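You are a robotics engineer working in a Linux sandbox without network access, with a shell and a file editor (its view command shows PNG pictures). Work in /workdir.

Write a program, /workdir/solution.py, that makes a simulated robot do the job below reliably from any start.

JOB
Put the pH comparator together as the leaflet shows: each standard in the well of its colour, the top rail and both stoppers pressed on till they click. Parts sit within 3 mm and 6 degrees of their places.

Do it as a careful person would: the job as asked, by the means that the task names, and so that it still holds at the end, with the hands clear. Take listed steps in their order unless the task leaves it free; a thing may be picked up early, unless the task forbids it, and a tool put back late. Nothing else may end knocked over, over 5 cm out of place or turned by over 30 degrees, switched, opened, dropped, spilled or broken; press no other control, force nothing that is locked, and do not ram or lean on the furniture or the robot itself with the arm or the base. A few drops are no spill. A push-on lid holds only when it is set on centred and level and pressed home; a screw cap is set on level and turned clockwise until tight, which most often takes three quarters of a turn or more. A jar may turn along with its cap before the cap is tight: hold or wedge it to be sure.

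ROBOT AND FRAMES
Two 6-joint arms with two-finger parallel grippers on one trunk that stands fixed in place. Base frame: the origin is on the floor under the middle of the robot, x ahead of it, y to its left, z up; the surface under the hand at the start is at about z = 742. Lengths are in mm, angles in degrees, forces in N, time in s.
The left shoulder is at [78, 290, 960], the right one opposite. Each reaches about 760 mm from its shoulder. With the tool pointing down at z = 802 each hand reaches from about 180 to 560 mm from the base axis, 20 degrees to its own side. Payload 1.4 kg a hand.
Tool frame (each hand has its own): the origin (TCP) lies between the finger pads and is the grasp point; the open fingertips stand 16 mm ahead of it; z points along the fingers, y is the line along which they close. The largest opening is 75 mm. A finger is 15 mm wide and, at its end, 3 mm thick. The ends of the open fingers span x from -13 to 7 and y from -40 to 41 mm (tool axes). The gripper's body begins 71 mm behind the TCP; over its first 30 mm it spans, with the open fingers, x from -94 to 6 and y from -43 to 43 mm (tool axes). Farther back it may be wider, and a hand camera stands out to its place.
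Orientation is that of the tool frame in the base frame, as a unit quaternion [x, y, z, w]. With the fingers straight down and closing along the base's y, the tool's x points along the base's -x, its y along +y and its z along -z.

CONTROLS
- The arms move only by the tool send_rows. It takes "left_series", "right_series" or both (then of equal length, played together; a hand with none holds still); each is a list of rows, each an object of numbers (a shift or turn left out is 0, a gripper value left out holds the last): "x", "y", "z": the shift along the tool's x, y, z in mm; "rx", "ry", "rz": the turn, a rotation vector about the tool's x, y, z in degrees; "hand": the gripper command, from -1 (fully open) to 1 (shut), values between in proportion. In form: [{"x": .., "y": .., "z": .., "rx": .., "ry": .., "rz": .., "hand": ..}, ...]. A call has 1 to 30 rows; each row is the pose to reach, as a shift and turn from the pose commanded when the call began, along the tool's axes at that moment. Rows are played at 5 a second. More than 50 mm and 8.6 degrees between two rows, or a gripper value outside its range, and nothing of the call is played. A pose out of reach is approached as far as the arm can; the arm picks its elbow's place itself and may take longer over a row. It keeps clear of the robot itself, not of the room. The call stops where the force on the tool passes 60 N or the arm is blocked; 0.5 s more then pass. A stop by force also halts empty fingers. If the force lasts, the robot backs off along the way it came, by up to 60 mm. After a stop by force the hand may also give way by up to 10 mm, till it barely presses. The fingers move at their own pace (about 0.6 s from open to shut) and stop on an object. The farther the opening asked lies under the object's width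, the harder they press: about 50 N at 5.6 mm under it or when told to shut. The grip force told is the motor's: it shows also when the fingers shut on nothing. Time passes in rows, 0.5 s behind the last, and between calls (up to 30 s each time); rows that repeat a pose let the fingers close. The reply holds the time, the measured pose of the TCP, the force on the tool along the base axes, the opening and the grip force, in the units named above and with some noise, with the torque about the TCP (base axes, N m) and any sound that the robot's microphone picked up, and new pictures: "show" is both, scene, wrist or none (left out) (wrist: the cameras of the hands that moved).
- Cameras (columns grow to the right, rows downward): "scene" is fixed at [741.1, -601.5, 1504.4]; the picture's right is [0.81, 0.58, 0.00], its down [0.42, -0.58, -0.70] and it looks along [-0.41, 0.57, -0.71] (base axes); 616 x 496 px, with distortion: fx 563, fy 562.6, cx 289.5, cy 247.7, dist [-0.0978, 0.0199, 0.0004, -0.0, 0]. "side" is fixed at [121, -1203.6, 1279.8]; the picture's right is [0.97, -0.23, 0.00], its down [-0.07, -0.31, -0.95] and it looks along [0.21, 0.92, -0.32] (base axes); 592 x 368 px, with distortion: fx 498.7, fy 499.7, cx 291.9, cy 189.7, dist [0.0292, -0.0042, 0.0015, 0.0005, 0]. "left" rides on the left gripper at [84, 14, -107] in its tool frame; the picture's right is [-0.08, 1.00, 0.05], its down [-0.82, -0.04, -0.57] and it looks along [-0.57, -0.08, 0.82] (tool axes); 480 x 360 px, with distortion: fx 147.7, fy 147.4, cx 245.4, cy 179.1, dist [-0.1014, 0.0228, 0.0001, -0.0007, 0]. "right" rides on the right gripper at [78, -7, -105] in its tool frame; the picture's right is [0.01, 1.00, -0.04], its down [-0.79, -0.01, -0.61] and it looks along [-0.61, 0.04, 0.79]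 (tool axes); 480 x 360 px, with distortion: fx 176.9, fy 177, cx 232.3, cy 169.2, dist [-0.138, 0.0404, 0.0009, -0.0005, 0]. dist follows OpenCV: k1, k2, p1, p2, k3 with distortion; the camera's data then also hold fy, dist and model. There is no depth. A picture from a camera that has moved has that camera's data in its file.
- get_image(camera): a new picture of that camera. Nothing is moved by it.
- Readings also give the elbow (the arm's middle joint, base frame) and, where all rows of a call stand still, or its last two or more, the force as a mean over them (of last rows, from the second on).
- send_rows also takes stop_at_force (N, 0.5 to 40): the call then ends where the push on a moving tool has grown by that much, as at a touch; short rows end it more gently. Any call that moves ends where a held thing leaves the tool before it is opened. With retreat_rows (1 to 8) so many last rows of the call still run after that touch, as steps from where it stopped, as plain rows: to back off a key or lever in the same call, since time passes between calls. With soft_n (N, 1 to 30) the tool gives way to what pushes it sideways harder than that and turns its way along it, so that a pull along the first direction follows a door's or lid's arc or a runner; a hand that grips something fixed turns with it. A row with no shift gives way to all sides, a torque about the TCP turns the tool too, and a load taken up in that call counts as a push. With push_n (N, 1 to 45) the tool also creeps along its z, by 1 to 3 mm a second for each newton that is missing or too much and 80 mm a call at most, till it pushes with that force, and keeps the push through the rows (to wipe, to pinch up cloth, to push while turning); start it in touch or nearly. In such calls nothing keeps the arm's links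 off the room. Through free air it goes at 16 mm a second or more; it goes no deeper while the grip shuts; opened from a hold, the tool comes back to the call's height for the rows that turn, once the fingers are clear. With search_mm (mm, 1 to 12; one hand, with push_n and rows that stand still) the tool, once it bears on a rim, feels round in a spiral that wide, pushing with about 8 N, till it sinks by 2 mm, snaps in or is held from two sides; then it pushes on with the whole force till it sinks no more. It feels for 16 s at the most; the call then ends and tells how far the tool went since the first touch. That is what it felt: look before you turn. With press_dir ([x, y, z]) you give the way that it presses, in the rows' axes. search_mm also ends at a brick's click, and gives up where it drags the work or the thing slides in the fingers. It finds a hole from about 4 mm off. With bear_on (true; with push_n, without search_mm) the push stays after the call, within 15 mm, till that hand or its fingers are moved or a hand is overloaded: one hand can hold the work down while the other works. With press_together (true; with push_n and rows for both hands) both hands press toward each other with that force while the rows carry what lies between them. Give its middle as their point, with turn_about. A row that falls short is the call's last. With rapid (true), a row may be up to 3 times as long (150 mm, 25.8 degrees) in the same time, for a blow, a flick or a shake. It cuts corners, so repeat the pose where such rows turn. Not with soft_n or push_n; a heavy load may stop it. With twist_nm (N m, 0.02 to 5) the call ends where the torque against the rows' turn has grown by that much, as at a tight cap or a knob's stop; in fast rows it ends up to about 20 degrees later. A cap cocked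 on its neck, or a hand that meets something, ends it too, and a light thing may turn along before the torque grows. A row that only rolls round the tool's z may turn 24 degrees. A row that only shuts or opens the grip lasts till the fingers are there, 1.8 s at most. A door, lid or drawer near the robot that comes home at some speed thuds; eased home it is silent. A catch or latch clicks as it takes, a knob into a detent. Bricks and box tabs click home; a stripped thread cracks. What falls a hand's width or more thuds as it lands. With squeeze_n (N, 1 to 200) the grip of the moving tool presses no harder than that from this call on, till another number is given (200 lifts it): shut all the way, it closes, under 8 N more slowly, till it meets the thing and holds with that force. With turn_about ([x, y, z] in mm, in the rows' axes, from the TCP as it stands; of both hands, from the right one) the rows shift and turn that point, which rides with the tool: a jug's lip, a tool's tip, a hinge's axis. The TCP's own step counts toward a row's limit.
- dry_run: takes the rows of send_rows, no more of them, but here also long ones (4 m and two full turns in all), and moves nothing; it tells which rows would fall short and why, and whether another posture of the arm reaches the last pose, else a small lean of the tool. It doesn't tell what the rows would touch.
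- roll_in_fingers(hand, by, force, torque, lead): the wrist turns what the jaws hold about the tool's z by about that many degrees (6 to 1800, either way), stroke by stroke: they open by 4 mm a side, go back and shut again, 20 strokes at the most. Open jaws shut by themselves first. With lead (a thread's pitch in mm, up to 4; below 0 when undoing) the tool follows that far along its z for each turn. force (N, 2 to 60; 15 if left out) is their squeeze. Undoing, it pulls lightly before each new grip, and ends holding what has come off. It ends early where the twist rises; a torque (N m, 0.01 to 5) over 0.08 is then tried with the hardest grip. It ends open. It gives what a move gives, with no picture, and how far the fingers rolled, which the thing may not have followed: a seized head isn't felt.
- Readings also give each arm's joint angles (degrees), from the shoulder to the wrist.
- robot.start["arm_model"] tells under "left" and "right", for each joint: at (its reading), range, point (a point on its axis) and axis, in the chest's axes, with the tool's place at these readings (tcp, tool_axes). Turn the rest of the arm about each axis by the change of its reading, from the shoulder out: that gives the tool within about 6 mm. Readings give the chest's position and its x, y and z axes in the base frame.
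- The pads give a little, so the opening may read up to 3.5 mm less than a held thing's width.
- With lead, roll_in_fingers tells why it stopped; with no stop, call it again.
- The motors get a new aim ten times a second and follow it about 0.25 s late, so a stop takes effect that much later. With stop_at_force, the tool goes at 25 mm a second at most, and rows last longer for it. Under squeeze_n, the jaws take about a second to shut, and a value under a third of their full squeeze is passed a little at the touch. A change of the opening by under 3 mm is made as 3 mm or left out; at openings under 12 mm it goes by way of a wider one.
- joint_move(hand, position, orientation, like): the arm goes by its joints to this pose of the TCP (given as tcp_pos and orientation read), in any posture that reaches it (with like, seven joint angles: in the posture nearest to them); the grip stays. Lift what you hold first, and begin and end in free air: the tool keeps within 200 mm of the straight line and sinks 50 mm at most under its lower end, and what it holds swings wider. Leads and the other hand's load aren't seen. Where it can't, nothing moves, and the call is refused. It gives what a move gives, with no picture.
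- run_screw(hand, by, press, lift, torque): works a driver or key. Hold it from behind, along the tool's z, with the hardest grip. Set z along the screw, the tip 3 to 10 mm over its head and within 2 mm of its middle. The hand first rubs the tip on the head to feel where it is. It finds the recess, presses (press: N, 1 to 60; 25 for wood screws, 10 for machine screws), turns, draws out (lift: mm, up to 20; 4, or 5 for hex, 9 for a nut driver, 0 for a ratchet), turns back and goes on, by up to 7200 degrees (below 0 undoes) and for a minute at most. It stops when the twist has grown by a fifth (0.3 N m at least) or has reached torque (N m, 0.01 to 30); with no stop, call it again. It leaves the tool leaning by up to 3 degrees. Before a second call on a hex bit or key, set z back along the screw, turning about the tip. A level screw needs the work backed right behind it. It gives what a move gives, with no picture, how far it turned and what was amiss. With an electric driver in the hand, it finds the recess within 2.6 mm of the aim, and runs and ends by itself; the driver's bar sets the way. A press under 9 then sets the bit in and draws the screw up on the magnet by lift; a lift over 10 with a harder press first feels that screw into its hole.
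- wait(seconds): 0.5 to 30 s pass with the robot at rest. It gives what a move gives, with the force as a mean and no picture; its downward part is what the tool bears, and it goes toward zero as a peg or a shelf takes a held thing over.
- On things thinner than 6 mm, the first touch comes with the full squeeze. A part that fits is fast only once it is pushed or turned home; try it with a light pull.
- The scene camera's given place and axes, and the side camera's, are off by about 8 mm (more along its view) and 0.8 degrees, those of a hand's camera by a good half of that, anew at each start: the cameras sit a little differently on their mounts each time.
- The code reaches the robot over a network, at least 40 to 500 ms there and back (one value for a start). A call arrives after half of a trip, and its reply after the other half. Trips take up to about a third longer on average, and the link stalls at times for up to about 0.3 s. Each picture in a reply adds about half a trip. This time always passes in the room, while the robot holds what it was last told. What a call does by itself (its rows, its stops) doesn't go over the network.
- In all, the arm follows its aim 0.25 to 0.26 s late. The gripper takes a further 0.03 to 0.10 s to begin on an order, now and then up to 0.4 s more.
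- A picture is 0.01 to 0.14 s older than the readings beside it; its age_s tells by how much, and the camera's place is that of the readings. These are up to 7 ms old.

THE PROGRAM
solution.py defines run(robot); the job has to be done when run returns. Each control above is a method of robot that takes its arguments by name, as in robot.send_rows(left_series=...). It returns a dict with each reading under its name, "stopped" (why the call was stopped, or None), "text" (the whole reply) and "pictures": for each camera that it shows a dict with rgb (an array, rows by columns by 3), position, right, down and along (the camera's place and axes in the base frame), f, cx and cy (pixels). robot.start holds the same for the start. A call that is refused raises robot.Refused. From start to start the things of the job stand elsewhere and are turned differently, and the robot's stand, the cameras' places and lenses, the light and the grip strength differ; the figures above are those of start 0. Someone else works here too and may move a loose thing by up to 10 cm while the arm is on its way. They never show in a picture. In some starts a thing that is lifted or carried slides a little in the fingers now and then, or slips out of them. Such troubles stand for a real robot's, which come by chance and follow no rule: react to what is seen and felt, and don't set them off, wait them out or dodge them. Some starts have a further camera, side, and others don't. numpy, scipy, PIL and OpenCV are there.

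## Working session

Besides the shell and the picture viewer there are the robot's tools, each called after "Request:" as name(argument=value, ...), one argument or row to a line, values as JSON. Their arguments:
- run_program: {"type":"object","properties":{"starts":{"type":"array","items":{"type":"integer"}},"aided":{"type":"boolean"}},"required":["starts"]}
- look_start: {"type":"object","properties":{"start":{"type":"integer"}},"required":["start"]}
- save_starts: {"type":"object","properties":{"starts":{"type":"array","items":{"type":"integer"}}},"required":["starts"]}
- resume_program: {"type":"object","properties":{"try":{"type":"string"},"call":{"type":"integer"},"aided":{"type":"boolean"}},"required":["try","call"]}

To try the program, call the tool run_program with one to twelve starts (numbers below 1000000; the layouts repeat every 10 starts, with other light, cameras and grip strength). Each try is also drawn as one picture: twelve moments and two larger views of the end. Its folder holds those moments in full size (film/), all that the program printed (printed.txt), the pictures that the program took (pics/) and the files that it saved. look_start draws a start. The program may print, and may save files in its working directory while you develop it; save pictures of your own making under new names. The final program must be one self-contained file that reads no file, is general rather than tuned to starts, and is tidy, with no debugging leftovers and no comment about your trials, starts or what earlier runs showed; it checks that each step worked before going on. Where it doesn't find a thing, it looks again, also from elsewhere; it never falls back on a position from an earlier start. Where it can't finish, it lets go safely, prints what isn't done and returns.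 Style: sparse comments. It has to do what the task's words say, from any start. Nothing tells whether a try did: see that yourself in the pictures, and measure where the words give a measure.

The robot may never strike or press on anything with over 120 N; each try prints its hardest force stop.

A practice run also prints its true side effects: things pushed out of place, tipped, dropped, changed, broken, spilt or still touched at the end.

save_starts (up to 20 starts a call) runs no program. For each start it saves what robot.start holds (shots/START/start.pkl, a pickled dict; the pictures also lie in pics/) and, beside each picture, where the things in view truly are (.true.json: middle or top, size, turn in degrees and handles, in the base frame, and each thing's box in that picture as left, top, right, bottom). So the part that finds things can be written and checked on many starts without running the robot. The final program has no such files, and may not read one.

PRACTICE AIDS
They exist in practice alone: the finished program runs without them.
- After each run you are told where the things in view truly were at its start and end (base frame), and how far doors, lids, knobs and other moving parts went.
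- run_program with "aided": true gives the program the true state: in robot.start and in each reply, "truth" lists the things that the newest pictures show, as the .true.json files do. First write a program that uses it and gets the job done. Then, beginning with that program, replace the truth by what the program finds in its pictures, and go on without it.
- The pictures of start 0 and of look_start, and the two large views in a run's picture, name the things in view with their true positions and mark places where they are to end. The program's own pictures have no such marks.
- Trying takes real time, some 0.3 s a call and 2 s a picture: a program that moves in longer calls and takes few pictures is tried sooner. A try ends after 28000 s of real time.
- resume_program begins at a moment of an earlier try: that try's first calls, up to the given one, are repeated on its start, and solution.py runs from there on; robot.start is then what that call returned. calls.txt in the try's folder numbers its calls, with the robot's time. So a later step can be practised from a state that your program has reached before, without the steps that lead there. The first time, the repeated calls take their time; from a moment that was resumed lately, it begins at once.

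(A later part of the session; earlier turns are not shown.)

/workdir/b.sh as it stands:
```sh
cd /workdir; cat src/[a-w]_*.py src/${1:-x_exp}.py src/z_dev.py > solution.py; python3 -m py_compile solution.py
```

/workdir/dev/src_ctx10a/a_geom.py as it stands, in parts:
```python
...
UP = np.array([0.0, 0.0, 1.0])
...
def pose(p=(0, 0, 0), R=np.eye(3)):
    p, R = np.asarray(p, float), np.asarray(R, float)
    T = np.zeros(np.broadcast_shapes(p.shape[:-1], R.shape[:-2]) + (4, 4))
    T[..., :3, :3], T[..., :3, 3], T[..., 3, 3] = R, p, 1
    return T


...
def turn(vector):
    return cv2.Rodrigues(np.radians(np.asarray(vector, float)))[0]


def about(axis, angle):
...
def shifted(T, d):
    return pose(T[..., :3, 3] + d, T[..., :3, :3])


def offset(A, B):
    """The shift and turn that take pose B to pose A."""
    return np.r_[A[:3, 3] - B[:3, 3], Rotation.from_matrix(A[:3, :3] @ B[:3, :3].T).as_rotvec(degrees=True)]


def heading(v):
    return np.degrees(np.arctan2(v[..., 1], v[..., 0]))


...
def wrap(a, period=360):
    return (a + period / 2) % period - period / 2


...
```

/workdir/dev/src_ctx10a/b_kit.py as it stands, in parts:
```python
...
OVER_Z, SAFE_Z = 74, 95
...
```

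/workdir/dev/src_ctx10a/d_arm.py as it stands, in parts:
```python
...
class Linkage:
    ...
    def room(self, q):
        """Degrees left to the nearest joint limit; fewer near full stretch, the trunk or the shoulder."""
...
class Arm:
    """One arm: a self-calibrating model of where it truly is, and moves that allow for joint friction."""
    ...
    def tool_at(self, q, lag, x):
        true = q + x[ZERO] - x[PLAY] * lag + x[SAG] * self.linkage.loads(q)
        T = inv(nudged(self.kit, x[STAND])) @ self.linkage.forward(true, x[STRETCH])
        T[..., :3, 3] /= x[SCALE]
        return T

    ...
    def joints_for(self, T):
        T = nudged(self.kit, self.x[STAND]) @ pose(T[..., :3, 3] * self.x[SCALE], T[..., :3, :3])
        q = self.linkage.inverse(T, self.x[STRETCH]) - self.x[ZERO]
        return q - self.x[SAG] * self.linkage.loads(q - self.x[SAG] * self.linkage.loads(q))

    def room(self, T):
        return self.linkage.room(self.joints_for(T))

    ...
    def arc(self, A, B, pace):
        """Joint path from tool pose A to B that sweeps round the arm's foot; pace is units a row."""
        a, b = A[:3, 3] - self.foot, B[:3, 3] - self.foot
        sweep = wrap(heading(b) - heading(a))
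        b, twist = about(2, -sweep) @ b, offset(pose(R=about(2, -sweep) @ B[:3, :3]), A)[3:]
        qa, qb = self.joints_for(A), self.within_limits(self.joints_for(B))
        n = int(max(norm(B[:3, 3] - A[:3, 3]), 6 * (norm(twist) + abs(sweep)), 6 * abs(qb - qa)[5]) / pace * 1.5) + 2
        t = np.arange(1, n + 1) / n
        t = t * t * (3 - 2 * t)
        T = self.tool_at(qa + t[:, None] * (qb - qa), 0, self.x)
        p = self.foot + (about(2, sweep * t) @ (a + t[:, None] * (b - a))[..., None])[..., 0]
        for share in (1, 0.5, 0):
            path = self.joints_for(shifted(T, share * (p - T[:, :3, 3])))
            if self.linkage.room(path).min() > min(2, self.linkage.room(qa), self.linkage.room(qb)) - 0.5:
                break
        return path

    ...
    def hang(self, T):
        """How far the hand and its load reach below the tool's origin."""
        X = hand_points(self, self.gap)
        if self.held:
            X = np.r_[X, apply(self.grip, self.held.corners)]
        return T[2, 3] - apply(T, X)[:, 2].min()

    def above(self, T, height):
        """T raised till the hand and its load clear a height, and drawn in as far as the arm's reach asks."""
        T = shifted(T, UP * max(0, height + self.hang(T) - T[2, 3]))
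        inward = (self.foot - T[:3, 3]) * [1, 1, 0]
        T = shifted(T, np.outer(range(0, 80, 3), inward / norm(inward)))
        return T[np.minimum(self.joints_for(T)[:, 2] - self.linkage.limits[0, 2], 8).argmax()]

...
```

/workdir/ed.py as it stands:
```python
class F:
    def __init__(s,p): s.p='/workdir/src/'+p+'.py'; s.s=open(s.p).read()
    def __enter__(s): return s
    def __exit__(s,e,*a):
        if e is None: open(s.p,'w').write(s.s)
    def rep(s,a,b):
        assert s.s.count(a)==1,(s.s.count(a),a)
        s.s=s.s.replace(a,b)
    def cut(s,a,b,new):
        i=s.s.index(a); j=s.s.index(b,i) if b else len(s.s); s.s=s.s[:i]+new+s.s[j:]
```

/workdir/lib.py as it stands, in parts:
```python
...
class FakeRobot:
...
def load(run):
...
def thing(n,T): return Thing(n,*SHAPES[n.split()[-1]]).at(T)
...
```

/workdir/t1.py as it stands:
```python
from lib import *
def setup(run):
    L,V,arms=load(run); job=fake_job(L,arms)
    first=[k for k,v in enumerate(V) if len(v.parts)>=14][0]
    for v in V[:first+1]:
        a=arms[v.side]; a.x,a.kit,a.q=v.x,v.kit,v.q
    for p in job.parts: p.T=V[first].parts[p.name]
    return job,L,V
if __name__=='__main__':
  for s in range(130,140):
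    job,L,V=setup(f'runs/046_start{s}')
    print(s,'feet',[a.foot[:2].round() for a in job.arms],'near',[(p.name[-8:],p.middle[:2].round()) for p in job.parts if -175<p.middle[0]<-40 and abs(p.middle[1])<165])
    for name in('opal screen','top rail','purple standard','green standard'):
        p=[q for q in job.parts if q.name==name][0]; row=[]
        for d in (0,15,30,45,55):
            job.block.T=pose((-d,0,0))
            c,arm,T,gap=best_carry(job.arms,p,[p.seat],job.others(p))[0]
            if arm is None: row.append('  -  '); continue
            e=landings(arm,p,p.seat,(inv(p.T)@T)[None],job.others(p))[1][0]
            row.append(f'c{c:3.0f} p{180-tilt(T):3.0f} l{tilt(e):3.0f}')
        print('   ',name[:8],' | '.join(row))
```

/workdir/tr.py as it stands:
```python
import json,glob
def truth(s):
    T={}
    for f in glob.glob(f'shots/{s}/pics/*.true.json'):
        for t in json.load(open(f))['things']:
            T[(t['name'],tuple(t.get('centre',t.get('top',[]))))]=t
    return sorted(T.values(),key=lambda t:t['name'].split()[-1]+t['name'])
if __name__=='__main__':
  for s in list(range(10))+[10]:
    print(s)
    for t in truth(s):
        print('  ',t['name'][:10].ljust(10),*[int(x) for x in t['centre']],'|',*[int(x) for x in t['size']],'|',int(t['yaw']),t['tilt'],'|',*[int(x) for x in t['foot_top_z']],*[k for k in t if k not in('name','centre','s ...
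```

```bash
cd /workdir && export OMP_NUM_THREADS=1 OPENBLAS_NUM_THREADS=1; sed -n 1,75p src/a_geom.py; cat > t5.py <<'E'
from t1 import *
out=[]
for run in sorted(glob.glob('runs/046_*')+glob.glob('runs/050_*')+glob.glob('runs/047_*')):
    L=pickle.load(open(run+'/log.pkl','rb')); V=L['views']; M=[]
    for m in L['moves']:
        nx=[v for v in V if v['i']>m['i'] and v['side']==m['side']]
        if not nx or len(m['cmd'])<12 or len(nx[0]['parts'])<10: continue
        v=nx[0]; gap=L['log'][m['i']][2][m['side']+'_finger_gap']
        M.append(dict(m,held=v['held'] if abs(gap-v['gap'])<1.5 else None,grip=v['grip'],x=v['x'],kit=v['kit'],gap=gap,parts=v['parts'],block=v['block']))
    st=dict(L['log'][0][2])
    out.append((run,st,M))
pickle.dump(out,open('v/travels.pkl','wb'))
print(sum(len(o[2]) for o in out))
E
time python3 t5.py
```

```text
"""Assemble the pH comparator with two soft arms guided by their hand cameras.

All planning is done in the kit's frame: the origin lies on the board under the green well, x points
from the wells to the screen's slot, y toward the red well, z up. The wells are 30 units apart, so a
unit is about a millimetre; each arm measures the true scale along with its own errors.
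"""
import itertools

import cv2
import numpy as np
from numpy.linalg import inv, norm
from scipy.linalg import block_diag
from scipy.optimize import linear_sum_assignment
from scipy.spatial.transform import Rotation

DOWN = np.diag([-1.0, 1.0, -1.0])
UP = np.array([0.0, 0.0, 1.0])


class Trouble(Exception):
    """The job can't go on."""


class Setback(Trouble):
    """A step did not work out, but may do so when tried anew."""


# ---------------------------------------------------------------- geometry

def pose(p=(0, 0, 0), R=np.eye(3)):
    p, R = np.asarray(p, float), np.asarray(R, float)
    T = np.zeros(np.broadcast_shapes(p.shape[:-1], R.shape[:-2]) + (4, 4))
    T[..., :3, :3], T[..., :3, 3], T[..., 3, 3] = R, p, 1
    return T


def apply(T, X):
    shift = T[:3, 3] if T.ndim == 2 else T[..., None, :3, 3]
    return np.asarray(X, float) @ np.swapaxes(T[..., :3, :3], -1, -2) + shift


def turn(vector):
    return cv2.Rodrigues(np.radians(np.asarray(vector, float)))[0]


def about(axis, angle):
    a = np.radians(angle)
    R = np.zeros(np.shape(a) + (3, 3))
    i, j = (axis + 1) % 3, (axis + 2) % 3
    R[..., axis, axis] = 1
    R[..., i, i] = R[..., j, j] = np.cos(a)
    R[..., j, i] = np.sin(a)
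    R[..., i, j] = -R[..., j, i]
    return R


def aim(yaw, pitch=0.0, roll=0.0):
    """Tool orientation with the fingers down, swung by pitch toward the heading yaw."""
    return about(2, yaw) @ about(1, -np.asarray(pitch)) @ about(0, roll) @ DOWN


def nudged(T, v):
    return pose(T[:3, 3] + v[:3], turn(v[3:]) @ T[:3, :3])


def shifted(T, d):
    return pose(T[..., :3, 3] + d, T[..., :3, :3])


def offset(A, B):
    """The shift and turn that take pose B to pose A."""
    return np.r_[A[:3, 3] - B[:3, 3], Rotation.from_matrix(A[:3, :3] @ B[:3, :3].T).as_rotvec(degrees=True)]


def heading(v):
1851
real	0m4.195s
user	0m1.403s
sys	0m1.387s
```

```bash
cd /workdir && export OMP_NUM_THREADS=1 OPENBLAS_NUM_THREADS=1; cat > t6.py <<'E'
from lib import *
import collections
def arc2(self,A,B,pace,level):
    a, b = A[:3, 3] - self.foot, B[:3, 3] - self.foot
    sweep = wrap(heading(b) - heading(a))
    b, twist = about(2, -sweep) @ b, offset(pose(R=about(2, -sweep) @ B[:3, :3]), A)[3:]
    qa, qb = self.joints_for(A), self.joints_for(B)
    n = int(max(norm(B[:3, 3] - A[:3, 3]), 6 * (norm(twist) + abs(sweep)), 6 * abs(qb - qa)[5]) / pace * 1.5) + 2
    t = np.arange(1, n + 1) / n
    t = t * t * (3 - 2 * t)
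    T = self.tool_at(qa + t[:, None] * (qb - qa), 0, self.x)
    p = self.foot + (about(2, sweep * t) @ (a + t[:, None] * (b - a))[..., None])[..., 0]
    spin = wrap(np.diff(heading(np.r_[[A], T][:, :3, 1]))).sum()
    rest = offset(pose(R=about(2, -spin) @ B[:3, :3]), A)[3:]
    even = pose(p, about(2, spin * t) @ [turn(rest * s) for s in t] @ A[:3, :3])
    opts=[even]*level+[shifted(T, share * (p - T[:, :3, 3])) for share in (1,.5,0)]
    for k,P in enumerate(opts):
        path = self.joints_for(P)
        if self.linkage.room(path).min() > min(2, self.linkage.room(qa), self.linkage.room(qb)) - 0.5:
            break
    return path,k
def low(a,path): return np.array([T[2,3]-a.hang(T) for T in a.tool_at(path,0,a.x)])
R=collections.defaultdict(list)
for run,st,M in pickle.load(open('v/travels.pkl','rb')):
    arms={s:Arm(FakeRobot(st),s) for s in('left','right')}
    for m in M:
        a=arms[m['side']]; a.x,a.kit,a.gap,a.grip=m['x'],m['kit'],m['gap'],m['grip']
        a.held=thing(m['held'],pose()) if m['held'] else None
        A=a.tool_at(m['q0'],0,a.x)
        if A[2,3]-a.hang(A)<80: continue
        B=a.above(m['tool'],SAFE_Z)
        p0,k0=arc2(a,A,B,35,0); p1,k1=arc2(a,A,B,35,1)
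        p2=a.joints_for(np.array([a.above(T,SAFE_Z) for T in a.tool_at(p0,0,a.x)]))
        p3=a.joints_for(np.array([a.above(T,SAFE_Z) for T in a.tool_at(p1,0,a.x)]))
        r0=min(a.room(A),a.room(B))
        R[m['held'].split()[-1] if m['held'] else '-'].append([low(a,p0).min(),low(a,p1).min(),low(a,p2).min(),k0,k1,r0]+[a.linkage.room(p).min() for p in(p0,p1,p2,p3)]+[abs(np.diff(p,axis=0)).max() for p in (p0,p1,p2,p3)])
for k,r in R.items():
    r=np.array(r); print(k,len(r),'low<75',(r[:,:3]<75).sum(0),'min',r[:,:3].min(0).round(),'fallback',(r[:,3]>0).sum(),(r[:,4]>0).sum(),'room<1',(r[:,5:10]<1).sum(0),r[:,5:10].min(0),'step',r[:,10:].max(0))
pickle.dump(dict(R),open('v/t6.pkl','wb'))
E
time python3 t6.py
```

```text
- 1075 low<75 [0 0 0] min [81. 81. 95.] fallback 25 86 room<1 [0 0 0 0 0] [2.59 2.02 1.78 1.3  2.34] step [14.01 14.13 14.01 14.13]
screen 34 low<75 [18  0  0] min [31. 81. 95.] fallback 4 0 room<1 [0 0 0 1 0] [2.91 2.45 2.71 0.67 3.28] step [7.59 7.63 7.59 7.63]
standard 205 low<75 [0 0 0] min [83. 83. 95.] fallback 0 0 room<1 [0 0 0 0 0] [2.73 3.49 3.49 3.39 3.49] step [11.9  11.94 11.9  11.94]
rail 26 low<75 [4 1 0] min [67. 72. 95.] fallback 4 2 room<1 [0 0 0 1 1] [ 2.06  2.06  2.06 -1.62 -1.62] step [12.73 12.75 12.73 12.75]
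cell 56 low<75 [0 0 0] min [87. 87. 95.] fallback 0 0 room<1 [0 0 0 0 0] [3.28 3.28 3.28 3.28 3.28] step [10.87 10.88 10.87 10.88]
stopper 58 low<75 [0 0 0] min [89. 89. 95.] fallback 0 0 room<1 [0 0 0 0 0] [3.34 3.34 3.34 3.34 3.34] step [11.92 12.04 11.9  12.03]
bottle 28 low<75 [0 0 0] min [89. 89. 95.] fallback 0 0 room<1 [0 0 0 0 0] [4.04 4.04 4.04 4.04 4.04] step [4.3 4.3 4.3 4.3]
real	0m53.280s
user	0m53.179s
sys	0m0.084s
```

```bash
cd /workdir && export OMP_NUM_THREADS=1 OPENBLAS_NUM_THREADS=1; cp -r src dev/src_ctx10b; python3 - <<'E'
from ed import *
with F('d_arm') as f:
    f.rep('''        for share in (1, 0.5, 0):
            path = self.joints_for(shifted(T, share * (p - T[:, :3, 3])))
            if self.linkage.room(path)''','''        ways = [shifted(T, share * (p - T[:, :3, 3])) for share in (1, 0.5, 0)]
        if self.held:
            # A load is swung round level; where the wrist can't do that, it is raised by as much as it dips.
            spin = wrap(np.diff(heading(np.r_[[A], T][:, :3, 1]))).sum()
            tip = offset(pose(R=about(2, -spin) @ B[:3, :3]), A)[3:]
            level = pose(p, about(2, spin * t) @ [turn(tip * share) for share in t] @ A[:3, :3])
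            dips = np.outer([max(0, self.hang(P) - self.hang(Q)) for P, Q in zip(T, level)], UP)
            ways = [level, *(shifted(way, dips) for way in ways), *ways]
        for path in map(self.joints_for, ways):
            if self.linkage.room(path)''')
E
cat > t7.py <<'E'
from lib import *
import collections
def low(a,path): return np.array([T[2,3]-a.hang(T) for T in a.tool_at(path,0,a.x)])
R=collections.defaultdict(list)
for run,st,M in pickle.load(open('v/travels.pkl','rb')):
    arms={s:Arm(FakeRobot(st),s) for s in('left','right')}
    for m in M:
        if not m['held']: continue
        a=arms[m['side']]; a.x,a.kit,a.gap,a.grip=m['x'],m['kit'],m['gap'],m['grip']
        a.held=thing(m['held'],pose()) if m['held'] else None
        A=a.tool_at(m['q0'],0,a.x)
        if A[2,3]-a.hang(A)<80: continue
        B=a.above(m['tool'],SAFE_Z)
        p=a.arc(A,B,35)
        R[m['held'].split()[-1]].append([low(a,p).min(),a.linkage.room(p).min(),abs(np.diff(p,axis=0)).max(),abs(p[-1]-a.joints_for(B)).max()])
for k,r in R.items():
    r=np.array(r); print(k,len(r),r.min(0),r.max(0))
E
python3 t7.py; sh b.sh x_full
```

```text
screen 34 [81.3   2.71  3.04  0.  ] [100.58   9.46   7.63   0.  ]
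standard 205 [82.63  3.49  1.98  0.  ] [95.   22.73 11.94  0.  ]
rail 26 [71.53  2.06  4.6   0.  ] [95.   11.54 12.75  0.  ]
cell 56 [87.05  3.28  2.63  0.  ] [95.   19.83 10.88  0.  ]
stopper 58 [88.6   3.34  2.39  0.  ] [95.   21.34 12.04  0.  ]
bottle 28 [89.06  4.04  3.01  0.  ] [95.   26.53  4.3   0.  ]
```

Request:
run_program(
  starts=[132,152,151,170,171,173,174,175,176,177,178,179],
)

```text
start 132: the program ran to its end; ended at 312 s after 97 calls; force stops 0; side effects: none; picture: runs/051_start132/film.png
truly, at the start (base frame, mm): green standard middle [553.0, 108.0, 766.0], turned 160.0 degrees; purple standard middle [452.0, 87.0, 766.0], turned 24.0 degrees; orange standard middle [503.0, 59.0, 766.0], turned -43.0 degrees; blue standard middle [510.0, 146.0, 766.0], turned -131.0 degrees; red standard middle [566.0, 144.0, 766.0], turned 142.0 degrees; teal standard middle [464.0, 126.0, 766.0], turned 79.0 degrees; yellow standard middle [608.0, 164.0, 766.0], turned -37.0 degrees; opal screen middle [436.0, -396.0, 766.0], turned 88.0 degrees; comparator cell middle [465.0, -494.0, 762.0], turned 161.0 degrees; comparator cell middle [416.0, -218.0, 762.0], turned -73.0 degrees; indicator bottle middle [550.0, -542.0, 757.0], turned 23.0 degrees; top rail middle [453.0, -158.0, 751.0], turned 88.0 degrees; cell stopper middle [537.0, -327.0, 747.0], turned -16.0 degrees; cell stopper middle [486.0, -244.0, 747.0], turned 77.0 degrees; brown work board middle [561.0, -155.0, 742.0], turned -92.0 degrees
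truly, at the end (base frame, mm): green standard middle [553.0, 108.0, 766.0], turned 160.0 degrees; purple standard middle [452.0, 87.0, 766.0], turned 24.0 degrees; orange standard middle [503.0, 59.0, 766.0], turned -43.0 degrees; blue standard middle [510.0, 146.0, 766.0], turned -131.0 degrees; red standard middle [566.0, 144.0, 766.0], turned 142.0 degrees; teal standard middle [464.0, 126.0, 766.0], turned 79.0 degrees; yellow standard middle [608.0, 164.0, 766.0], turned -37.0 degrees; opal screen middle [436.0, -396.0, 766.0], turned 88.0 degrees; comparator cell middle [465.0, -494.0, 762.0], turned 161.0 degrees; comparator cell middle [416.0, -218.0, 762.0], turned -73.0 degrees; indicator bottle middle [550.0, -542.0, 757.0], turned 23.0 degrees; top rail middle [453.0, -158.0, 751.0], turned 88.0 degrees; cell stopper middle [537.0, -327.0, 747.0], turned -16.0 degrees; cell stopper middle [486.0, -244.0, 747.0], turned 77.0 degrees; brown work board middle [561.0, -155.0, 742.0], turned -92.0 degrees; comparator block middle [585.0, -156.0, 771.0], turned -92.0 degrees
kind != "standard" or abs(wrap(hue - hues)).min() < 25:
       ^^^^
NameError: name 'kind' is not defined. Did you mean: 'kinds'?

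 cpu 17 pics 37

start 152: the program ran to its end; ended at 323 s after 98 calls; force stops 0; side effects: none; picture: runs/051_start152/film.png
truly, at the start (base frame, mm): green standard middle [553.0, 108.0, 766.0], turned 160.0 degrees; purple standard middle [452.0, 87.0, 766.0], turned 24.0 degrees; orange standard middle [503.0, 59.0, 766.0], turned -43.0 degrees; blue standard middle [510.0, 146.0, 766.0], turned -131.0 degrees; red standard middle [566.0, 144.0, 766.0], turned 142.0 degrees; teal standard middle [464.0, 126.0, 766.0], turned 78.0 degrees; yellow standard middle [608.0, 164.0, 766.0], turned -37.0 degrees; opal screen middle [436.0, -396.0, 766.0], turned 88.0 degrees; comparator cell middle [465.0, -494.0, 762.0], turned 161.0 degrees; comparator cell middle [416.0, -218.0, 762.0], turned -73.0 degrees; indicator bottle middle [550.0, -542.0, 757.0], turned 23.0 degrees; top rail middle [453.0, -158.0, 751.0], turned 88.0 degrees; cell stopper middle [537.0, -327.0, 747.0], turned -16.0 degrees; cell stopper middle [486.0, -244.0, 747.0], turned 77.0 degrees
truly, at the end (base frame, mm): green standard middle [553.0, 108.0, 766.0], turned 160.0 degrees; purple standard middle [452.0, 87.0, 766.0], turned 24.0 degrees; orange standard middle [503.0, 59.0, 766.0], turned -43.0 degrees; blue standard middle [510.0, 146.0, 766.0], turned -131.0 degrees; red standard middle [566.0, 144.0, 766.0], turned 142.0 degrees; teal standard middle [464.0, 126.0, 766.0], turned 78.0 degrees; yellow standard middle [608.0, 164.0, 766.0], turned -37.0 degrees; opal screen middle [436.0, -396.0, 766.0], turned 88.0 degrees; comparator cell middle [465.0, -494.0, 762.0], turned 161.0 degrees; comparator cell middle [416.0, -218.0, 762.0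], turned -73.0 degrees; indicator bottle middle [550.0, -542.0, 757.0], turned 23.0 degrees; top rail middle [453.0, -158.0, 751.0], turned 88.0 degrees; cell stopper middle [537.0, -327.0, 747.0], turned -16.0 degrees; cell stopper middle [486.0, -244.0, 747.0], turned 77.0 degrees; brown work board middle [561.0, -155.0, 742.0], turned -92.0 degrees; comparator block middle [585.0, -156.0, 771.0], turned -92.0 degrees
kind != "standard" or abs(wrap(hue - hues)).min() < 25:
       ^^^^
NameError: name 'kind' is not defined. Did you mean: 'kinds'?

 cpu 18 pics 37

start 151: the program ran to its end; ended at 258 s after 97 calls; force stops 0; side effects: none; picture: runs/051_start151/film.png
truly, at the start (base frame, mm): green standard middle [527.0, 326.0, 770.0], turned -56.0 degrees; purple standard middle [563.0, 368.0, 770.0], turned 59.0 degrees; orange standard middle [464.0, 378.0, 770.0], turned 34.0 degrees; blue standard middle [519.0, 386.0, 770.0], turned -36.0 degrees; red standard middle [416.0, 311.0, 770.0], turned -153.0 degrees; teal standard middle [383.0, 365.0, 770.0], turned 88.0 degrees; yellow standard middle [472.0, 318.0, 770.0], turned -47.0 degrees; opal screen middle [482.0, -166.0, 769.0], turned 98.0 degrees; comparator cell middle [452.0, -141.0, 765.0], turned 152.0 degrees; comparator cell middle [546.0, -194.0, 765.0], turned 168.0 degrees; indicator bottle middle [604.0, -293.0, 761.0], turned 162.0 degrees; top rail middle [419.0, 170.0, 751.0], turned 108.0 degrees; cell stopper middle [674.0, -158.0, 750.0], turned -10.0 degrees; cell stopper middle [544.0, -299.0, 743.0], turned -167.0 degrees
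truly, at the end (base frame, mm): green standard middle [527.0, 326.0, 770.0], turned -56.0 degrees; purple standard middle [563.0, 368.0, 770.0], turned 59.0 degrees; orange standard middle [464.0, 378.0, 770.0], turned 34.0 degrees; blue standard middle [519.0, 386.0, 770.0], turned -36.0 degrees; red standard middle [416.0, 311.0, 770.0], turned -153.0 degrees; teal standard middle [383.0, 365.0, 770.0], turned 88.0 degrees; yellow standard middle [472.0, 318.0, 770.0], turned -47.0 degrees; opal screen middle [482.0, -166.0, 769.0], turned 98.0 degrees; comparator cell middle [452.0, -141.0, 765.0], turned 152.0 degrees; comparator cell middle [546.0, -194.0, 765.0], turned 168.0 degrees; indicator bottle middle [604.0, -293.0, 761.0], turned 162.0 degrees; top rail middle [419.0, 170.0, 751.0], turned 108.0 degrees; cell stopper middle [674.0, -158.0, 750.0], turned -10.0 degrees; cell stopper middle [544.0, -299.0, 743.0], turned -167.0 degrees; brown work board middle [564.0, 91.0, 746.0], turned -82.0 degrees; comparator block middle [588.0, 94.0, 775.0], turned -82.0 degrees
kind != "standard" or abs(wrap(hue - hues)).min() < 25:
       ^^^^
NameError: name 'kind' is not defined. Did you mean: 'kinds'?

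 cpu 17 pics 38

start 170: the program ran to its end; ended at 269 s after 97 calls; force stops 0; side effects: none; picture: runs/051_start170/film.png
truly, at the start (base frame, mm): green standard middle [468.0, 286.0, 780.0], turned -167.0 degrees; purple standard middle [301.0, 206.0, 780.0], turned 159.0 degrees; orange standard middle [352.0, 274.0, 780.0], turned -172.0 degrees; blue standard middle [295.0, 268.0, 780.0], turned -149.0 degrees; red standard middle [417.0, 218.0, 780.0], turned 113.0 degrees; teal standard middle [407.0, 254.0, 780.0], turned 72.0 degrees; yellow standard middle [359.0, 212.0, 780.0], turned 149.0 degrees; opal screen middle [332.0, -287.0, 779.0], turned -81.0 degrees; comparator cell middle [510.0, -260.0, 775.0], turned -117.0 degrees; comparator cell middle [464.0, -303.0, 775.0], turned -138.0 degrees; indicator bottle middle [545.0, -316.0, 778.0], turned 158.0 degrees; top rail middle [342.0, -24.0, 764.0], turned -86.0 degrees; cell stopper middle [365.0, -193.0, 760.0], turned -65.0 degrees; cell stopper middle [382.0, -99.0, 760.0], turned 8.0 degrees; brown work board middle [446.0, -28.0, 755.0], turned -84.0 degrees; comparator block middle [472.0, -25.0, 785.0], turned -84.0 degrees
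truly, at the end (base frame, mm): green standard middle [468.0, 286.0, 780.0], turned -167.0 degrees; purple standard middle [301.0, 206.0, 780.0], turned 159.0 degrees; orange standard middle [352.0, 274.0, 780.0], turned -172.0 degrees; blue standard middle [295.0, 268.0, 780.0], turned -149.0 degrees; red standard middle [417.0, 218.0, 780.0], turned 113.0 degrees; teal standard middle [407.0, 254.0, 780.0], turned 72.0 degrees; yellow standard middle [359.0, 212.0, 780.0], turned 149.0 degrees; opal screen middle [332.0, -287.0, 779.0], turned -81.0 degrees; comparator cell middle [510.0, -260.0, 775.0], turned -117.0 degrees; comparator cell middle [464.0, -303.0, 775.0], turned -138.0 degrees; indicator bottle middle [545.0, -316.0, 778.0], turned 158.0 degrees; top rail middle [342.0, -24.0, 764.0], turned -86.0 degrees; cell stopper middle [365.0, -193.0, 760.0], turned -65.0 degrees; cell stopper middle [382.0, -99.0, 760.0], turned 8.0 degrees; brown work board middle [446.0, -28.0, 755.0], turned -84.0 degrees; comparator block middle [472.0, -25.0, 785.0], turned -84.0 degrees
kind != "standard" or abs(wrap(hue - hues)).min() < 25:
       ^^^^
NameError: name 'kind' is not defined. Did you mean: 'kinds'?

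 cpu 18 pics 37

start 171: the program ran to its end; ended at 271 s after 96 calls; force stops 0; side effects: none; picture: runs/051_start171/film.png
truly, at the start (base frame, mm): green standard middle [527.0, 326.0, 770.0], turned -56.0 degrees; purple standard middle [563.0, 368.0, 770.0], turned 59.0 degrees; orange standard middle [464.0, 378.0, 770.0], turned 34.0 degrees; blue standard middle [519.0, 386.0, 770.0], turned -36.0 degrees; red standard middle [416.0, 311.0, 770.0], turned -153.0 degrees; teal standard middle [383.0, 365.0, 770.0], turned 88.0 degrees; yellow standard middle [472.0, 318.0, 770.0], turned -47.0 degrees; opal screen middle [482.0, -166.0, 769.0], turned 98.0 degrees; comparator cell middle [452.0, -141.0, 765.0], turned 152.0 degrees; comparator cell middle [546.0, -194.0, 765.0], turned 168.0 degrees; indicator bottle middle [604.0, -293.0, 761.0], turned 162.0 degrees; top rail middle [419.0, 170.0, 751.0], turned 108.0 degrees; cell stopper middle [674.0, -158.0, 750.0], turned -10.0 degrees; cell stopper middle [544.0, -299.0, 743.0], turned -167.0 degrees
truly, at the end (base frame, mm): green standard middle [527.0, 326.0, 770.0], turned -56.0 degrees; purple standard middle [563.0, 368.0, 770.0], turned 59.0 degrees; orange standard middle [464.0, 378.0, 770.0], turned 34.0 degrees; blue standard middle [519.0, 386.0, 770.0], turned -36.0 degrees; red standard middle [416.0, 311.0, 770.0], turned -153.0 degrees; teal standard middle [383.0, 365.0, 770.0], turned 88.0 degrees; yellow standard middle [472.0, 318.0, 770.0], turned -47.0 degrees; opal screen middle [482.0, -166.0, 769.0], turned 98.0 degrees; comparator cell middle [452.0, -141.0, 765.0], turned 152.0 degrees; comparator cell middle [546.0, -194.0,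 765.0], turned 168.0 degrees; indicator bottle middle [604.0, -293.0, 761.0], turned 162.0 degrees; top rail middle [419.0, 170.0, 751.0], turned 108.0 degrees; cell stopper middle [674.0, -158.0, 750.0], turned -10.0 degrees; cell stopper middle [544.0, -299.0, 743.0], turned -167.0 degrees; brown work board middle [564.0, 91.0, 746.0], turned -82.0 degrees; comparator block middle [588.0, 94.0, 775.0], turned -82.0 degrees
kind != "standard" or abs(wrap(hue - hues)).min() < 25:
       ^^^^
NameError: name 'kind' is not defined. Did you mean: 'kinds'?

 cpu 17 pics 37

start 173: the program ran to its end; ended at 264 s after 99 calls; force stops 0; side effects: none; picture: runs/051_start173/film.png
truly, at the start (base frame, mm): green standard middle [438.0, 276.0, 782.0], turned 120.0 degrees; purple standard middle [562.0, 246.0, 782.0], turned -86.0 degrees; orange standard middle [558.0, 306.0, 782.0], turned -140.0 degrees; blue standard middle [604.0, 336.0, 782.0], turned 45.0 degrees; red standard middle [486.0, 323.0, 782.0], turned -20.0 degrees; teal standard middle [496.0, 266.0, 782.0], turned -31.0 degrees; yellow standard middle [451.0, 239.0, 782.0], turned 77.0 degrees; opal screen middle [490.0, -255.0, 781.0], turned 107.0 degrees; comparator cell middle [543.0, -324.0, 777.0], turned 74.0 degrees; comparator cell middle [440.0, -342.0, 770.0], turned 47.0 degrees; indicator bottle middle [630.0, -398.0, 773.0], turned 150.0 degrees; top rail middle [501.0, 215.0, 760.0], turned 6.0 degrees; cell stopper middle [526.0, -164.0, 762.0], turned 165.0 degrees; cell stopper middle [425.0, -122.0, 755.0], turned -49.0 degrees; brown work board middle [583.0, 11.0, 758.0], turned -86.0 degrees; comparator block middle [607.0, 12.0, 786.0], turned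 -86.0 degrees
truly, at the end (base frame, mm): green standard middle [438.0, 276.0, 782.0], turned 120.0 degrees; purple standard middle [562.0, 246.0, 782.0], turned -86.0 degrees; orange standard middle [558.0, 306.0, 782.0], turned -140.0 degrees; blue standard middle [604.0, 336.0, 782.0], turned 45.0 degrees; red standard middle [486.0, 323.0, 782.0], turned -20.0 degrees; teal standard middle [496.0, 266.0, 782.0], turned -31.0 degrees; yellow standard middle [451.0, 239.0, 782.0], turned 77.0 degrees; opal screen middle [490.0, -255.0, 781.0], turned 107.0 degrees; comparator cell middle [543.0, -324.0, 777.0], turned 74.0 degrees; comparator cell middle [440.0, -342.0, 770.0], turned 47.0 degrees; indicator bottle middle [630.0, -398.0, 773.0], turned 150.0 degrees; top rail middle [501.0, 215.0, 760.0], turned 6.0 degrees; cell stopper middle [526.0, -164.0, 762.0], turned 165.0 degrees; cell stopper middle [425.0, -122.0, 755.0], turned -49.0 degrees; brown work board middle [583.0, 11.0, 758.0], turned -86.0 degrees; comparator block middle [607.0, 12.0, 786.0], turned -86.0 degrees
kind != "standard" or abs(wrap(hue - hues)).min() < 25:
       ^^^^
NameError: name 'kind' is not defined. Did you mean: 'kinds'?

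 cpu 17 pics 37

start 174: the program ran to its end; ended at 277 s after 103 calls; force stops 0; side effects: none; picture: runs/051_start174/film.png
truly, at the start (base frame, mm): green standard middle [379.0, 253.0, 768.0], turned 15.0 degrees; purple standard middle [419.0, 327.0, 768.0], turned -93.0 degrees; orange standard middle [323.0, 240.0, 768.0], turned 67.0 degrees; blue standard middle [364.0, 313.0, 768.0], turned 87.0 degrees; red standard middle [251.0, 262.0, 768.0], turned 76.0 degrees; teal standard middle [268.0, 226.0, 768.0], turned 75.0 degrees; yellow standard middle [309.0, 300.0, 768.0], turned 163.0 degrees; opal screen middle [403.0, -250.0, 767.0], turned 100.0 degrees; comparator cell middle [369.0, -128.0, 763.0], turned 130.0 degrees; comparator cell middle [531.0, -214.0, 763.0], turned 61.0 degrees; indicator bottle middle [591.0, -258.0, 766.0], turned -95.0 degrees; top rail middle [308.0, 72.0, 751.0], turned -68.0 degrees; cell stopper middle [408.0, -385.0, 740.0], turned -42.0 degrees; cell stopper middle [308.0, -151.0, 740.0], turned -133.0 degrees; brown work board middle [442.0, 19.0, 743.0], turned -76.0 degrees; comparator block middle [466.0, 25.0, 772.0], turned -76.0 degrees
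truly, at the end (base frame, mm): green standard middle [379.0, 253.0, 768.0], turned 15.0 degrees; purple standard middle [419.0, 327.0, 768.0], turned -93.0 degrees; orange standard middle [323.0, 240.0, 768.0], turned 67.0 degrees; blue standard middle [364.0, 313.0, 768.0], turned 87.0 degrees; red standard middle [251.0, 262.0, 768.0], turned 76.0 degrees; teal standard middle [268.0, 226.0, 768.0], turned 75.0 degrees; yellow standard middle [309.0, 300.0, 768.0], turned 163.0 degrees; opal screen middle [403.0, -250.0, 767.0], turned 100.0 degrees; comparator cell middle [369.0, -128.0, 763.0], turned 130.0 degrees; comparator cell middle [531.0, -214.0, 763.0], turned 61.0 degrees; indicator bottle middle [591.0, -258.0, 766.0], turned -95.0 degrees; top rail middle [308.0, 72.0, 751.0], turned -68.0 degrees; cell stopper middle [408.0, -385.0, 740.0], turned -42.0 degrees; cell stopper middle [308.0, -151.0, 740.0], turned -133.0 degrees; brown work board middle [442.0, 19.0, 743.0], turned -76.0 degrees; comparator block middle [466.0, 25.0, 772.0], turned -76.0 degrees
kind != "standard" or abs(wrap(hue - hues)).min() < 25:
       ^^^^
NameError: name 'kind' is not defined. Did you mean: 'kinds'?

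 cpu 17 pics 41

start 175: the program ran to its end; ended at 272 s after 94 calls; force stops 0; side effects: none; picture: runs/051_start175/film.png
truly, at the start (base frame, mm): green standard middle [335.0, 217.0, 783.0], turned 12.0 degrees; purple standard middle [400.0, 162.0, 783.0], turned -66.0 degrees; orange standard middle [457.0, 169.0, 783.0], turned -68.0 degrees; blue standard middle [463.0, 211.0, 783.0], turned -41.0 degrees; red standard middle [401.0, 203.0, 783.0], turned -50.0 degrees; teal standard middle [342.0, 155.0, 783.0], turned -113.0 degrees; yellow standard middle [507.0, 238.0, 783.0], turned 179.0 degrees; opal screen middle [404.0, -339.0, 782.0], turned 97.0 degrees; comparator cell middle [352.0, -188.0, 778.0], turned -4.0 degrees; comparator cell middle [509.0, -337.0, 778.0], turned 38.0 degrees; indicator bottle middle [513.0, -471.0, 773.0], turned -177.0 degrees; top rail middle [398.0, -69.0, 766.0], turned 97.0 degrees; cell stopper middle [430.0, -306.0, 762.0], turned -54.0 degrees; cell stopper middle [536.0, -245.0, 762.0], turned 114.0 degrees; brown work board middle [492.0, -74.0, 758.0], turned -83.0 degrees; comparator block middle [517.0, -71.0, 787.0], turned -83.0 degrees
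truly, at the end (base frame, mm): green standard middle [335.0, 217.0, 783.0], turned 12.0 degrees; purple standard middle [400.0, 162.0, 783.0], turned -66.0 degrees; orange standard middle [457.0, 169.0, 783.0], turned -68.0 degrees; blue standard middle [463.0, 211.0, 783.0], turned -41.0 degrees; red standard middle [401.0, 203.0, 783.0], turned -50.0 degrees; teal standard middle [342.0, 155.0, 783.0], turned -113.0 degrees; yellow standard middle [507.0, 238.0, 783.0], turned 179.0 degrees; opal screen middle [404.0, -339.0, 782.0], turned 97.0 degrees; comparator cell middle [352.0, -188.0, 778.0], turned -4.0 degrees; comparator cell middle [509.0, -337.0, 778.0], turned 38.0 degrees; indicator bottle middle [513.0, -471.0, 773.0], turned -177.0 degrees; top rail middle [398.0, -69.0, 766.0], turned 97.0 degrees; cell stopper middle [430.0, -306.0, 762.0], turned -54.0 degrees; cell stopper middle [536.0, -245.0, 762.0], turned 114.0 degrees; brown work board middle [492.0, -74.0, 758.0], turned -83.0 degrees; comparator block middle [517.0, -71.0, 787.0], turned -83.0 degrees
kind != "standard" or abs(wrap(hue - hues)).min() < 25:
       ^^^^
NameError: name 'kind' is not defined. Did you mean: 'kinds'?

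 cpu 16 pics 37

start 176: the program ran to its end; ended at 278 s after 96 calls; force stops 0; side effects: none; picture: runs/051_start176/film.png
truly, at the start (base frame, mm): green standard middle [330.0, 269.0, 782.0], turned -92.0 degrees; purple standard middle [356.0, 233.0, 782.0], turned -80.0 degrees; orange standard middle [288.0, 195.0, 782.0], turned -154.0 degrees; blue standard middle [288.0, 284.0, 782.0], turned 19.0 degrees; red standard middle [411.0, 215.0, 782.0], turned 111.0 degrees; teal standard middle [459.0, 315.0, 782.0], turned 42.0 degrees; yellow standard middle [402.0, 305.0, 782.0], turned 64.0 degrees; opal screen middle [381.0, -255.0, 781.0], turned 95.0 degrees; comparator cell middle [433.0, -367.0, 777.0], turned -125.0 degrees; comparator cell middle [563.0, -254.0, 777.0], turned 128.0 degrees; indicator bottle middle [472.0, -406.0, 772.0], turned 41.0 degrees; top rail middle [348.0, -6.0, 765.0], turned 107.0 degrees; cell stopper middle [512.0, -152.0, 761.0], turned 18.0 degrees; cell stopper middle [412.0, -235.0, 761.0], turned 15.0 degrees; brown work board middle [462.0, 3.0, 757.0], turned -80.0 degrees; comparator block middle [486.0, 7.0, 786.0], turned -80.0 degrees
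truly, at the end (base frame, mm): green standard middle [330.0, 269.0, 782.0], turned -92.0 degrees; purple standard middle [356.0, 233.0, 782.0], turned -80.0 degrees; orange standard middle [288.0, 195.0, 782.0], turned -154.0 degrees; blue standard middle [288.0, 284.0, 782.0], turned 19.0 degrees; red standard middle [411.0, 215.0, 782.0], turned 111.0 degrees; teal standard middle [459.0, 315.0, 782.0], turned 42.0 degrees; yellow standard middle [402.0, 305.0, 782.0], turned 64.0 degrees; opal screen middle [381.0, -255.0, 781.0], turned 95.0 degrees; comparator cell middle [433.0, -367.0, 777.0], turned -125.0 degrees; comparator cell middle [563.0, -254.0, 777.0], turned 128.0 degrees; indicator bottle middle [472.0, -406.0, 772.0], turned 41.0 degrees; top rail middle [348.0, -6.0, 765.0], turned 107.0 degrees; cell stopper middle [512.0, -152.0, 761.0], turned 18.0 degrees; cell stopper middle [412.0, -235.0, 761.0], turned 15.0 degrees; brown work board middle [462.0, 3.0, 757.0], turned -80.0 degrees; comparator block middle [486.0, 7.0, 786.0], turned -80.0 degrees
kind != "standard" or abs(wrap(hue - hues)).min() < 25:
       ^^^^
NameError: name 'kind' is not defined. Did you mean: 'kinds'?

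 cpu 18 pics 37

start 177: the program ran to its end; ended at 264 s after 95 calls; force stops 0; side effects: none; picture: runs/051_start177/film.png
truly, at the start (base frame, mm): green standard middle [472.0, 45.0, 768.0], turned 61.0 degrees; purple standard middle [528.0, 38.0, 768.0], turned 63.0 degrees; orange standard middle [472.0, 135.0, 768.0], turned -129.0 degrees; blue standard middle [396.0, 71.0, 768.0], turned 177.0 degrees; red standard middle [423.0, 113.0, 768.0], turned 40.0 degrees; teal standard middle [592.0, 92.0, 768.0], turned 168.0 degrees; yellow standard middle [533.0, 127.0, 768.0], turned 70.0 degrees; opal screen middle [355.0, -434.0, 767.0], turned 83.0 degrees; comparator cell middle [376.0, -578.0, 756.0], turned 18.0 degrees; comparator cell middle [423.0, -366.0, 764.0], turned -118.0 degrees; indicator bottle middle [483.0, -545.0, 766.0], turned -101.0 degrees; top rail middle [416.0, -106.0, 752.0], turned -83.0 degrees; cell stopper middle [324.0, -269.0, 741.0], turned 39.0 degrees; cell stopper middle [308.0, -523.0, 748.0], turned -28.0 degrees; brown work board middle [503.0, -202.0, 744.0], turned -97.0 degrees; comparator block middle [528.0, -205.0, 773.0], turned -97.0 degrees
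truly, at the end (base frame, mm): green standard middle [472.0, 45.0, 768.0], turned 61.0 degrees; purple standard middle [528.0, 38.0, 768.0], turned 63.0 degrees; orange standard middle [472.0, 135.0, 768.0], turned -129.0 degrees; blue standard middle [396.0, 71.0, 768.0], turned 177.0 degrees; red standard middle [423.0, 113.0, 768.0], turned 40.0 degrees; teal standard middle [592.0, 92.0, 768.0], turned 168.0 degrees; yellow standard middle [533.0, 127.0, 768.0], turned 70.0 degrees; opal screen middle [355.0, -434.0, 767.0], turned 83.0 degrees; comparator cell middle [376.0, -578.0, 756.0], turned 18.0 degrees; comparator cell middle [423.0, -366.0, 764.0], turned -118.0 degrees; indicator bottle middle [483.0, -545.0, 766.0], turned -101.0 degrees; top rail middle [416.0, -106.0, 752.0], turned -83.0 degrees; cell stopper middle [324.0, -269.0, 741.0], turned 39.0 degrees; cell stopper middle [308.0, -523.0, 748.0], turned -28.0 degrees; brown work board middle [503.0, -202.0, 744.0], turned -97.0 degrees; comparator block middle [528.0, -205.0, 773.0], turned -97.0 degrees
kind != "standard" or abs(wrap(hue - hues)).min() < 25:
       ^^^^
NameError: name 'kind' is not defined. Did you mean: 'kinds'?

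 cpu 18 pics 37

start 178: the program ran to its end; ended at 255 s after 94 calls; force stops 0; side effects: none; picture: runs/051_start178/film.png
truly, at the start (base frame, mm): green standard middle [327.0, 181.0, 770.0], turned -56.0 degrees; purple standard middle [384.0, 240.0, 770.0], turned -79.0 degrees; orange standard middle [381.0, 202.0, 770.0], turned 115.0 degrees; blue standard middle [495.0, 237.0, 770.0], turned -127.0 degrees; red standard middle [440.0, 238.0, 770.0], turned 7.0 degrees; teal standard middle [329.0, 241.0, 770.0], turned 31.0 degrees; yellow standard middle [438.0, 178.0, 770.0], turned 2.0 degrees; opal screen middle [316.0, -298.0, 769.0], turned 89.0 degrees; comparator cell middle [522.0, -360.0, 766.0], turned 114.0 degrees; comparator cell middle [352.0, -267.0, 766.0], turned 4.0 degrees; indicator bottle middle [378.0, -491.0, 761.0], turned -137.0 degrees; top rail middle [340.0, -37.0, 755.0], turned 89.0 degrees; cell stopper middle [414.0, -346.0, 751.0], turned -151.0 degrees; cell stopper middle [307.0, -48.0, 751.0], turned 30.0 degrees; comparator block middle [461.0, -59.0, 775.0], turned -91.0 degrees; brown work board middle [437.0, -58.0, 746.0], turned -91.0 degrees
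truly, at the end (base frame, mm): green standard middle [327.0, 181.0, 770.0], turned -56.0 degrees; purple standard middle [384.0, 240.0, 770.0], turned -79.0 degrees; orange standard middle [381.0, 202.0, 770.0], turned 115.0 degrees; blue standard middle [495.0, 237.0, 770.0], turned -127.0 degrees; red standard middle [440.0, 238.0, 770.0], turned 7.0 degrees; teal standard middle [329.0, 241.0, 770.0], turned 31.0 degrees; yellow standard middle [438.0, 178.0, 770.0], turned 2.0 degrees; opal screen middle [316.0, -298.0, 769.0], turned 89.0 degrees; comparator cell middle [522.0, -360.0, 766.0], turned 114.0 degrees; comparator cell middle [352.0, -267.0, 766.0], turned 4.0 degrees; indicator bottle middle [378.0, -491.0, 761.0], turned -137.0 degrees; top rail middle [340.0, -37.0, 755.0], turned 89.0 degrees; cell stopper middle [414.0, -346.0, 751.0], turned -151.0 degrees; cell stopper middle [307.0, -48.0, 751.0], turned 30.0 degrees; brown work board middle [437.0, -58.0, 746.0], turned -91.0 degrees; comparator block middle [461.0, -59.0, 775.0], turned -91.0 degrees
kind != "standard" or abs(wrap(hue - hues)).min() < 25:
       ^^^^
NameError: name 'kind' is not defined. Did you mean: 'kinds'?

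 cpu 17 pics 37

start 179: the program ran to its end; ended at 272 s after 95 calls; force stops 0; side effects: none; picture: runs/051_start179/film.png
truly, at the start (base frame, mm): green standard middle [478.0, 34.0, 772.0], turned -117.0 degrees; purple standard middle [596.0, 16.0, 772.0], turned -5.0 degrees; orange standard middle [537.0, 25.0, 772.0], turned -94.0 degrees; blue standard middle [462.0, 88.0, 772.0], turned 154.0 degrees; red standard middle [603.0, 107.0, 772.0], turned 154.0 degrees; teal standard middle [665.0, 70.0, 772.0], turned -161.0 degrees; yellow standard middle [547.0, 89.0, 772.0], turned 173.0 degrees; opal screen middle [397.0, -474.0, 771.0], turned 81.0 degrees; comparator cell middle [465.0, -402.0, 767.0], turned -130.0 degrees; comparator cell middle [384.0, -369.0, 767.0], turned -36.0 degrees; indicator bottle middle [458.0, -519.0, 770.0], turned -126.0 degrees; top rail middle [447.0, -191.0, 755.0], turned 76.0 degrees; cell stopper middle [392.0, -250.0, 751.0], turned -67.0 degrees; cell stopper middle [438.0, -483.0, 751.0], turned -135.0 degrees; brown work board middle [561.0, -236.0, 746.0], turned -99.0 degrees; comparator block middle [586.0, -240.0, 777.0], turned -99.0 degrees
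truly, at the end (base frame, mm): green standard middle [478.0, 34.0, 772.0], turned -117.0 degrees; purple standard middle [596.0, 16.0, 772.0], turned -5.0 degrees; orange standard middle [537.0, 25.0, 772.0], turned -94.0 degrees; blue standard middle [462.0, 88.0, 772.0], turned 154.0 degrees; red standard middle [603.0, 107.0, 772.0], turned 154.0 degrees; teal standard middle [665.0, 70.0, 772.0], turned -161.0 degrees; yellow standard middle [547.0, 89.0, 772.0], turned 173.0 degrees; opal screen middle [397.0, -474.0, 771.0], turned 81.0 degrees; comparator cell middle [465.0, -402.0, 767.0], turned -130.0 degrees; comparator cell middle [384.0, -369.0, 767.0], turned -36.0 degrees; indicator bottle middle [458.0, -519.0, 770.0], turned -126.0 degrees; top rail middle [447.0, -191.0, 755.0], turned 76.0 degrees; cell stopper middle [392.0, -250.0, 751.0], turned -67.0 degrees; cell stopper middle [438.0, -483.0, 751.0], turned -135.0 degrees; brown work board middle [561.0, -236.0, 746.0], turned -99.0 degrees; comparator block middle [586.0, -240.0, 777.0], turned -99.0 degrees
kind != "standard" or abs(wrap(hue - hues)).min() < 25:
       ^^^^
NameError: name 'kind' is not defined. Did you mean: 'kinds'?

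 cpu 17 pics 37
```

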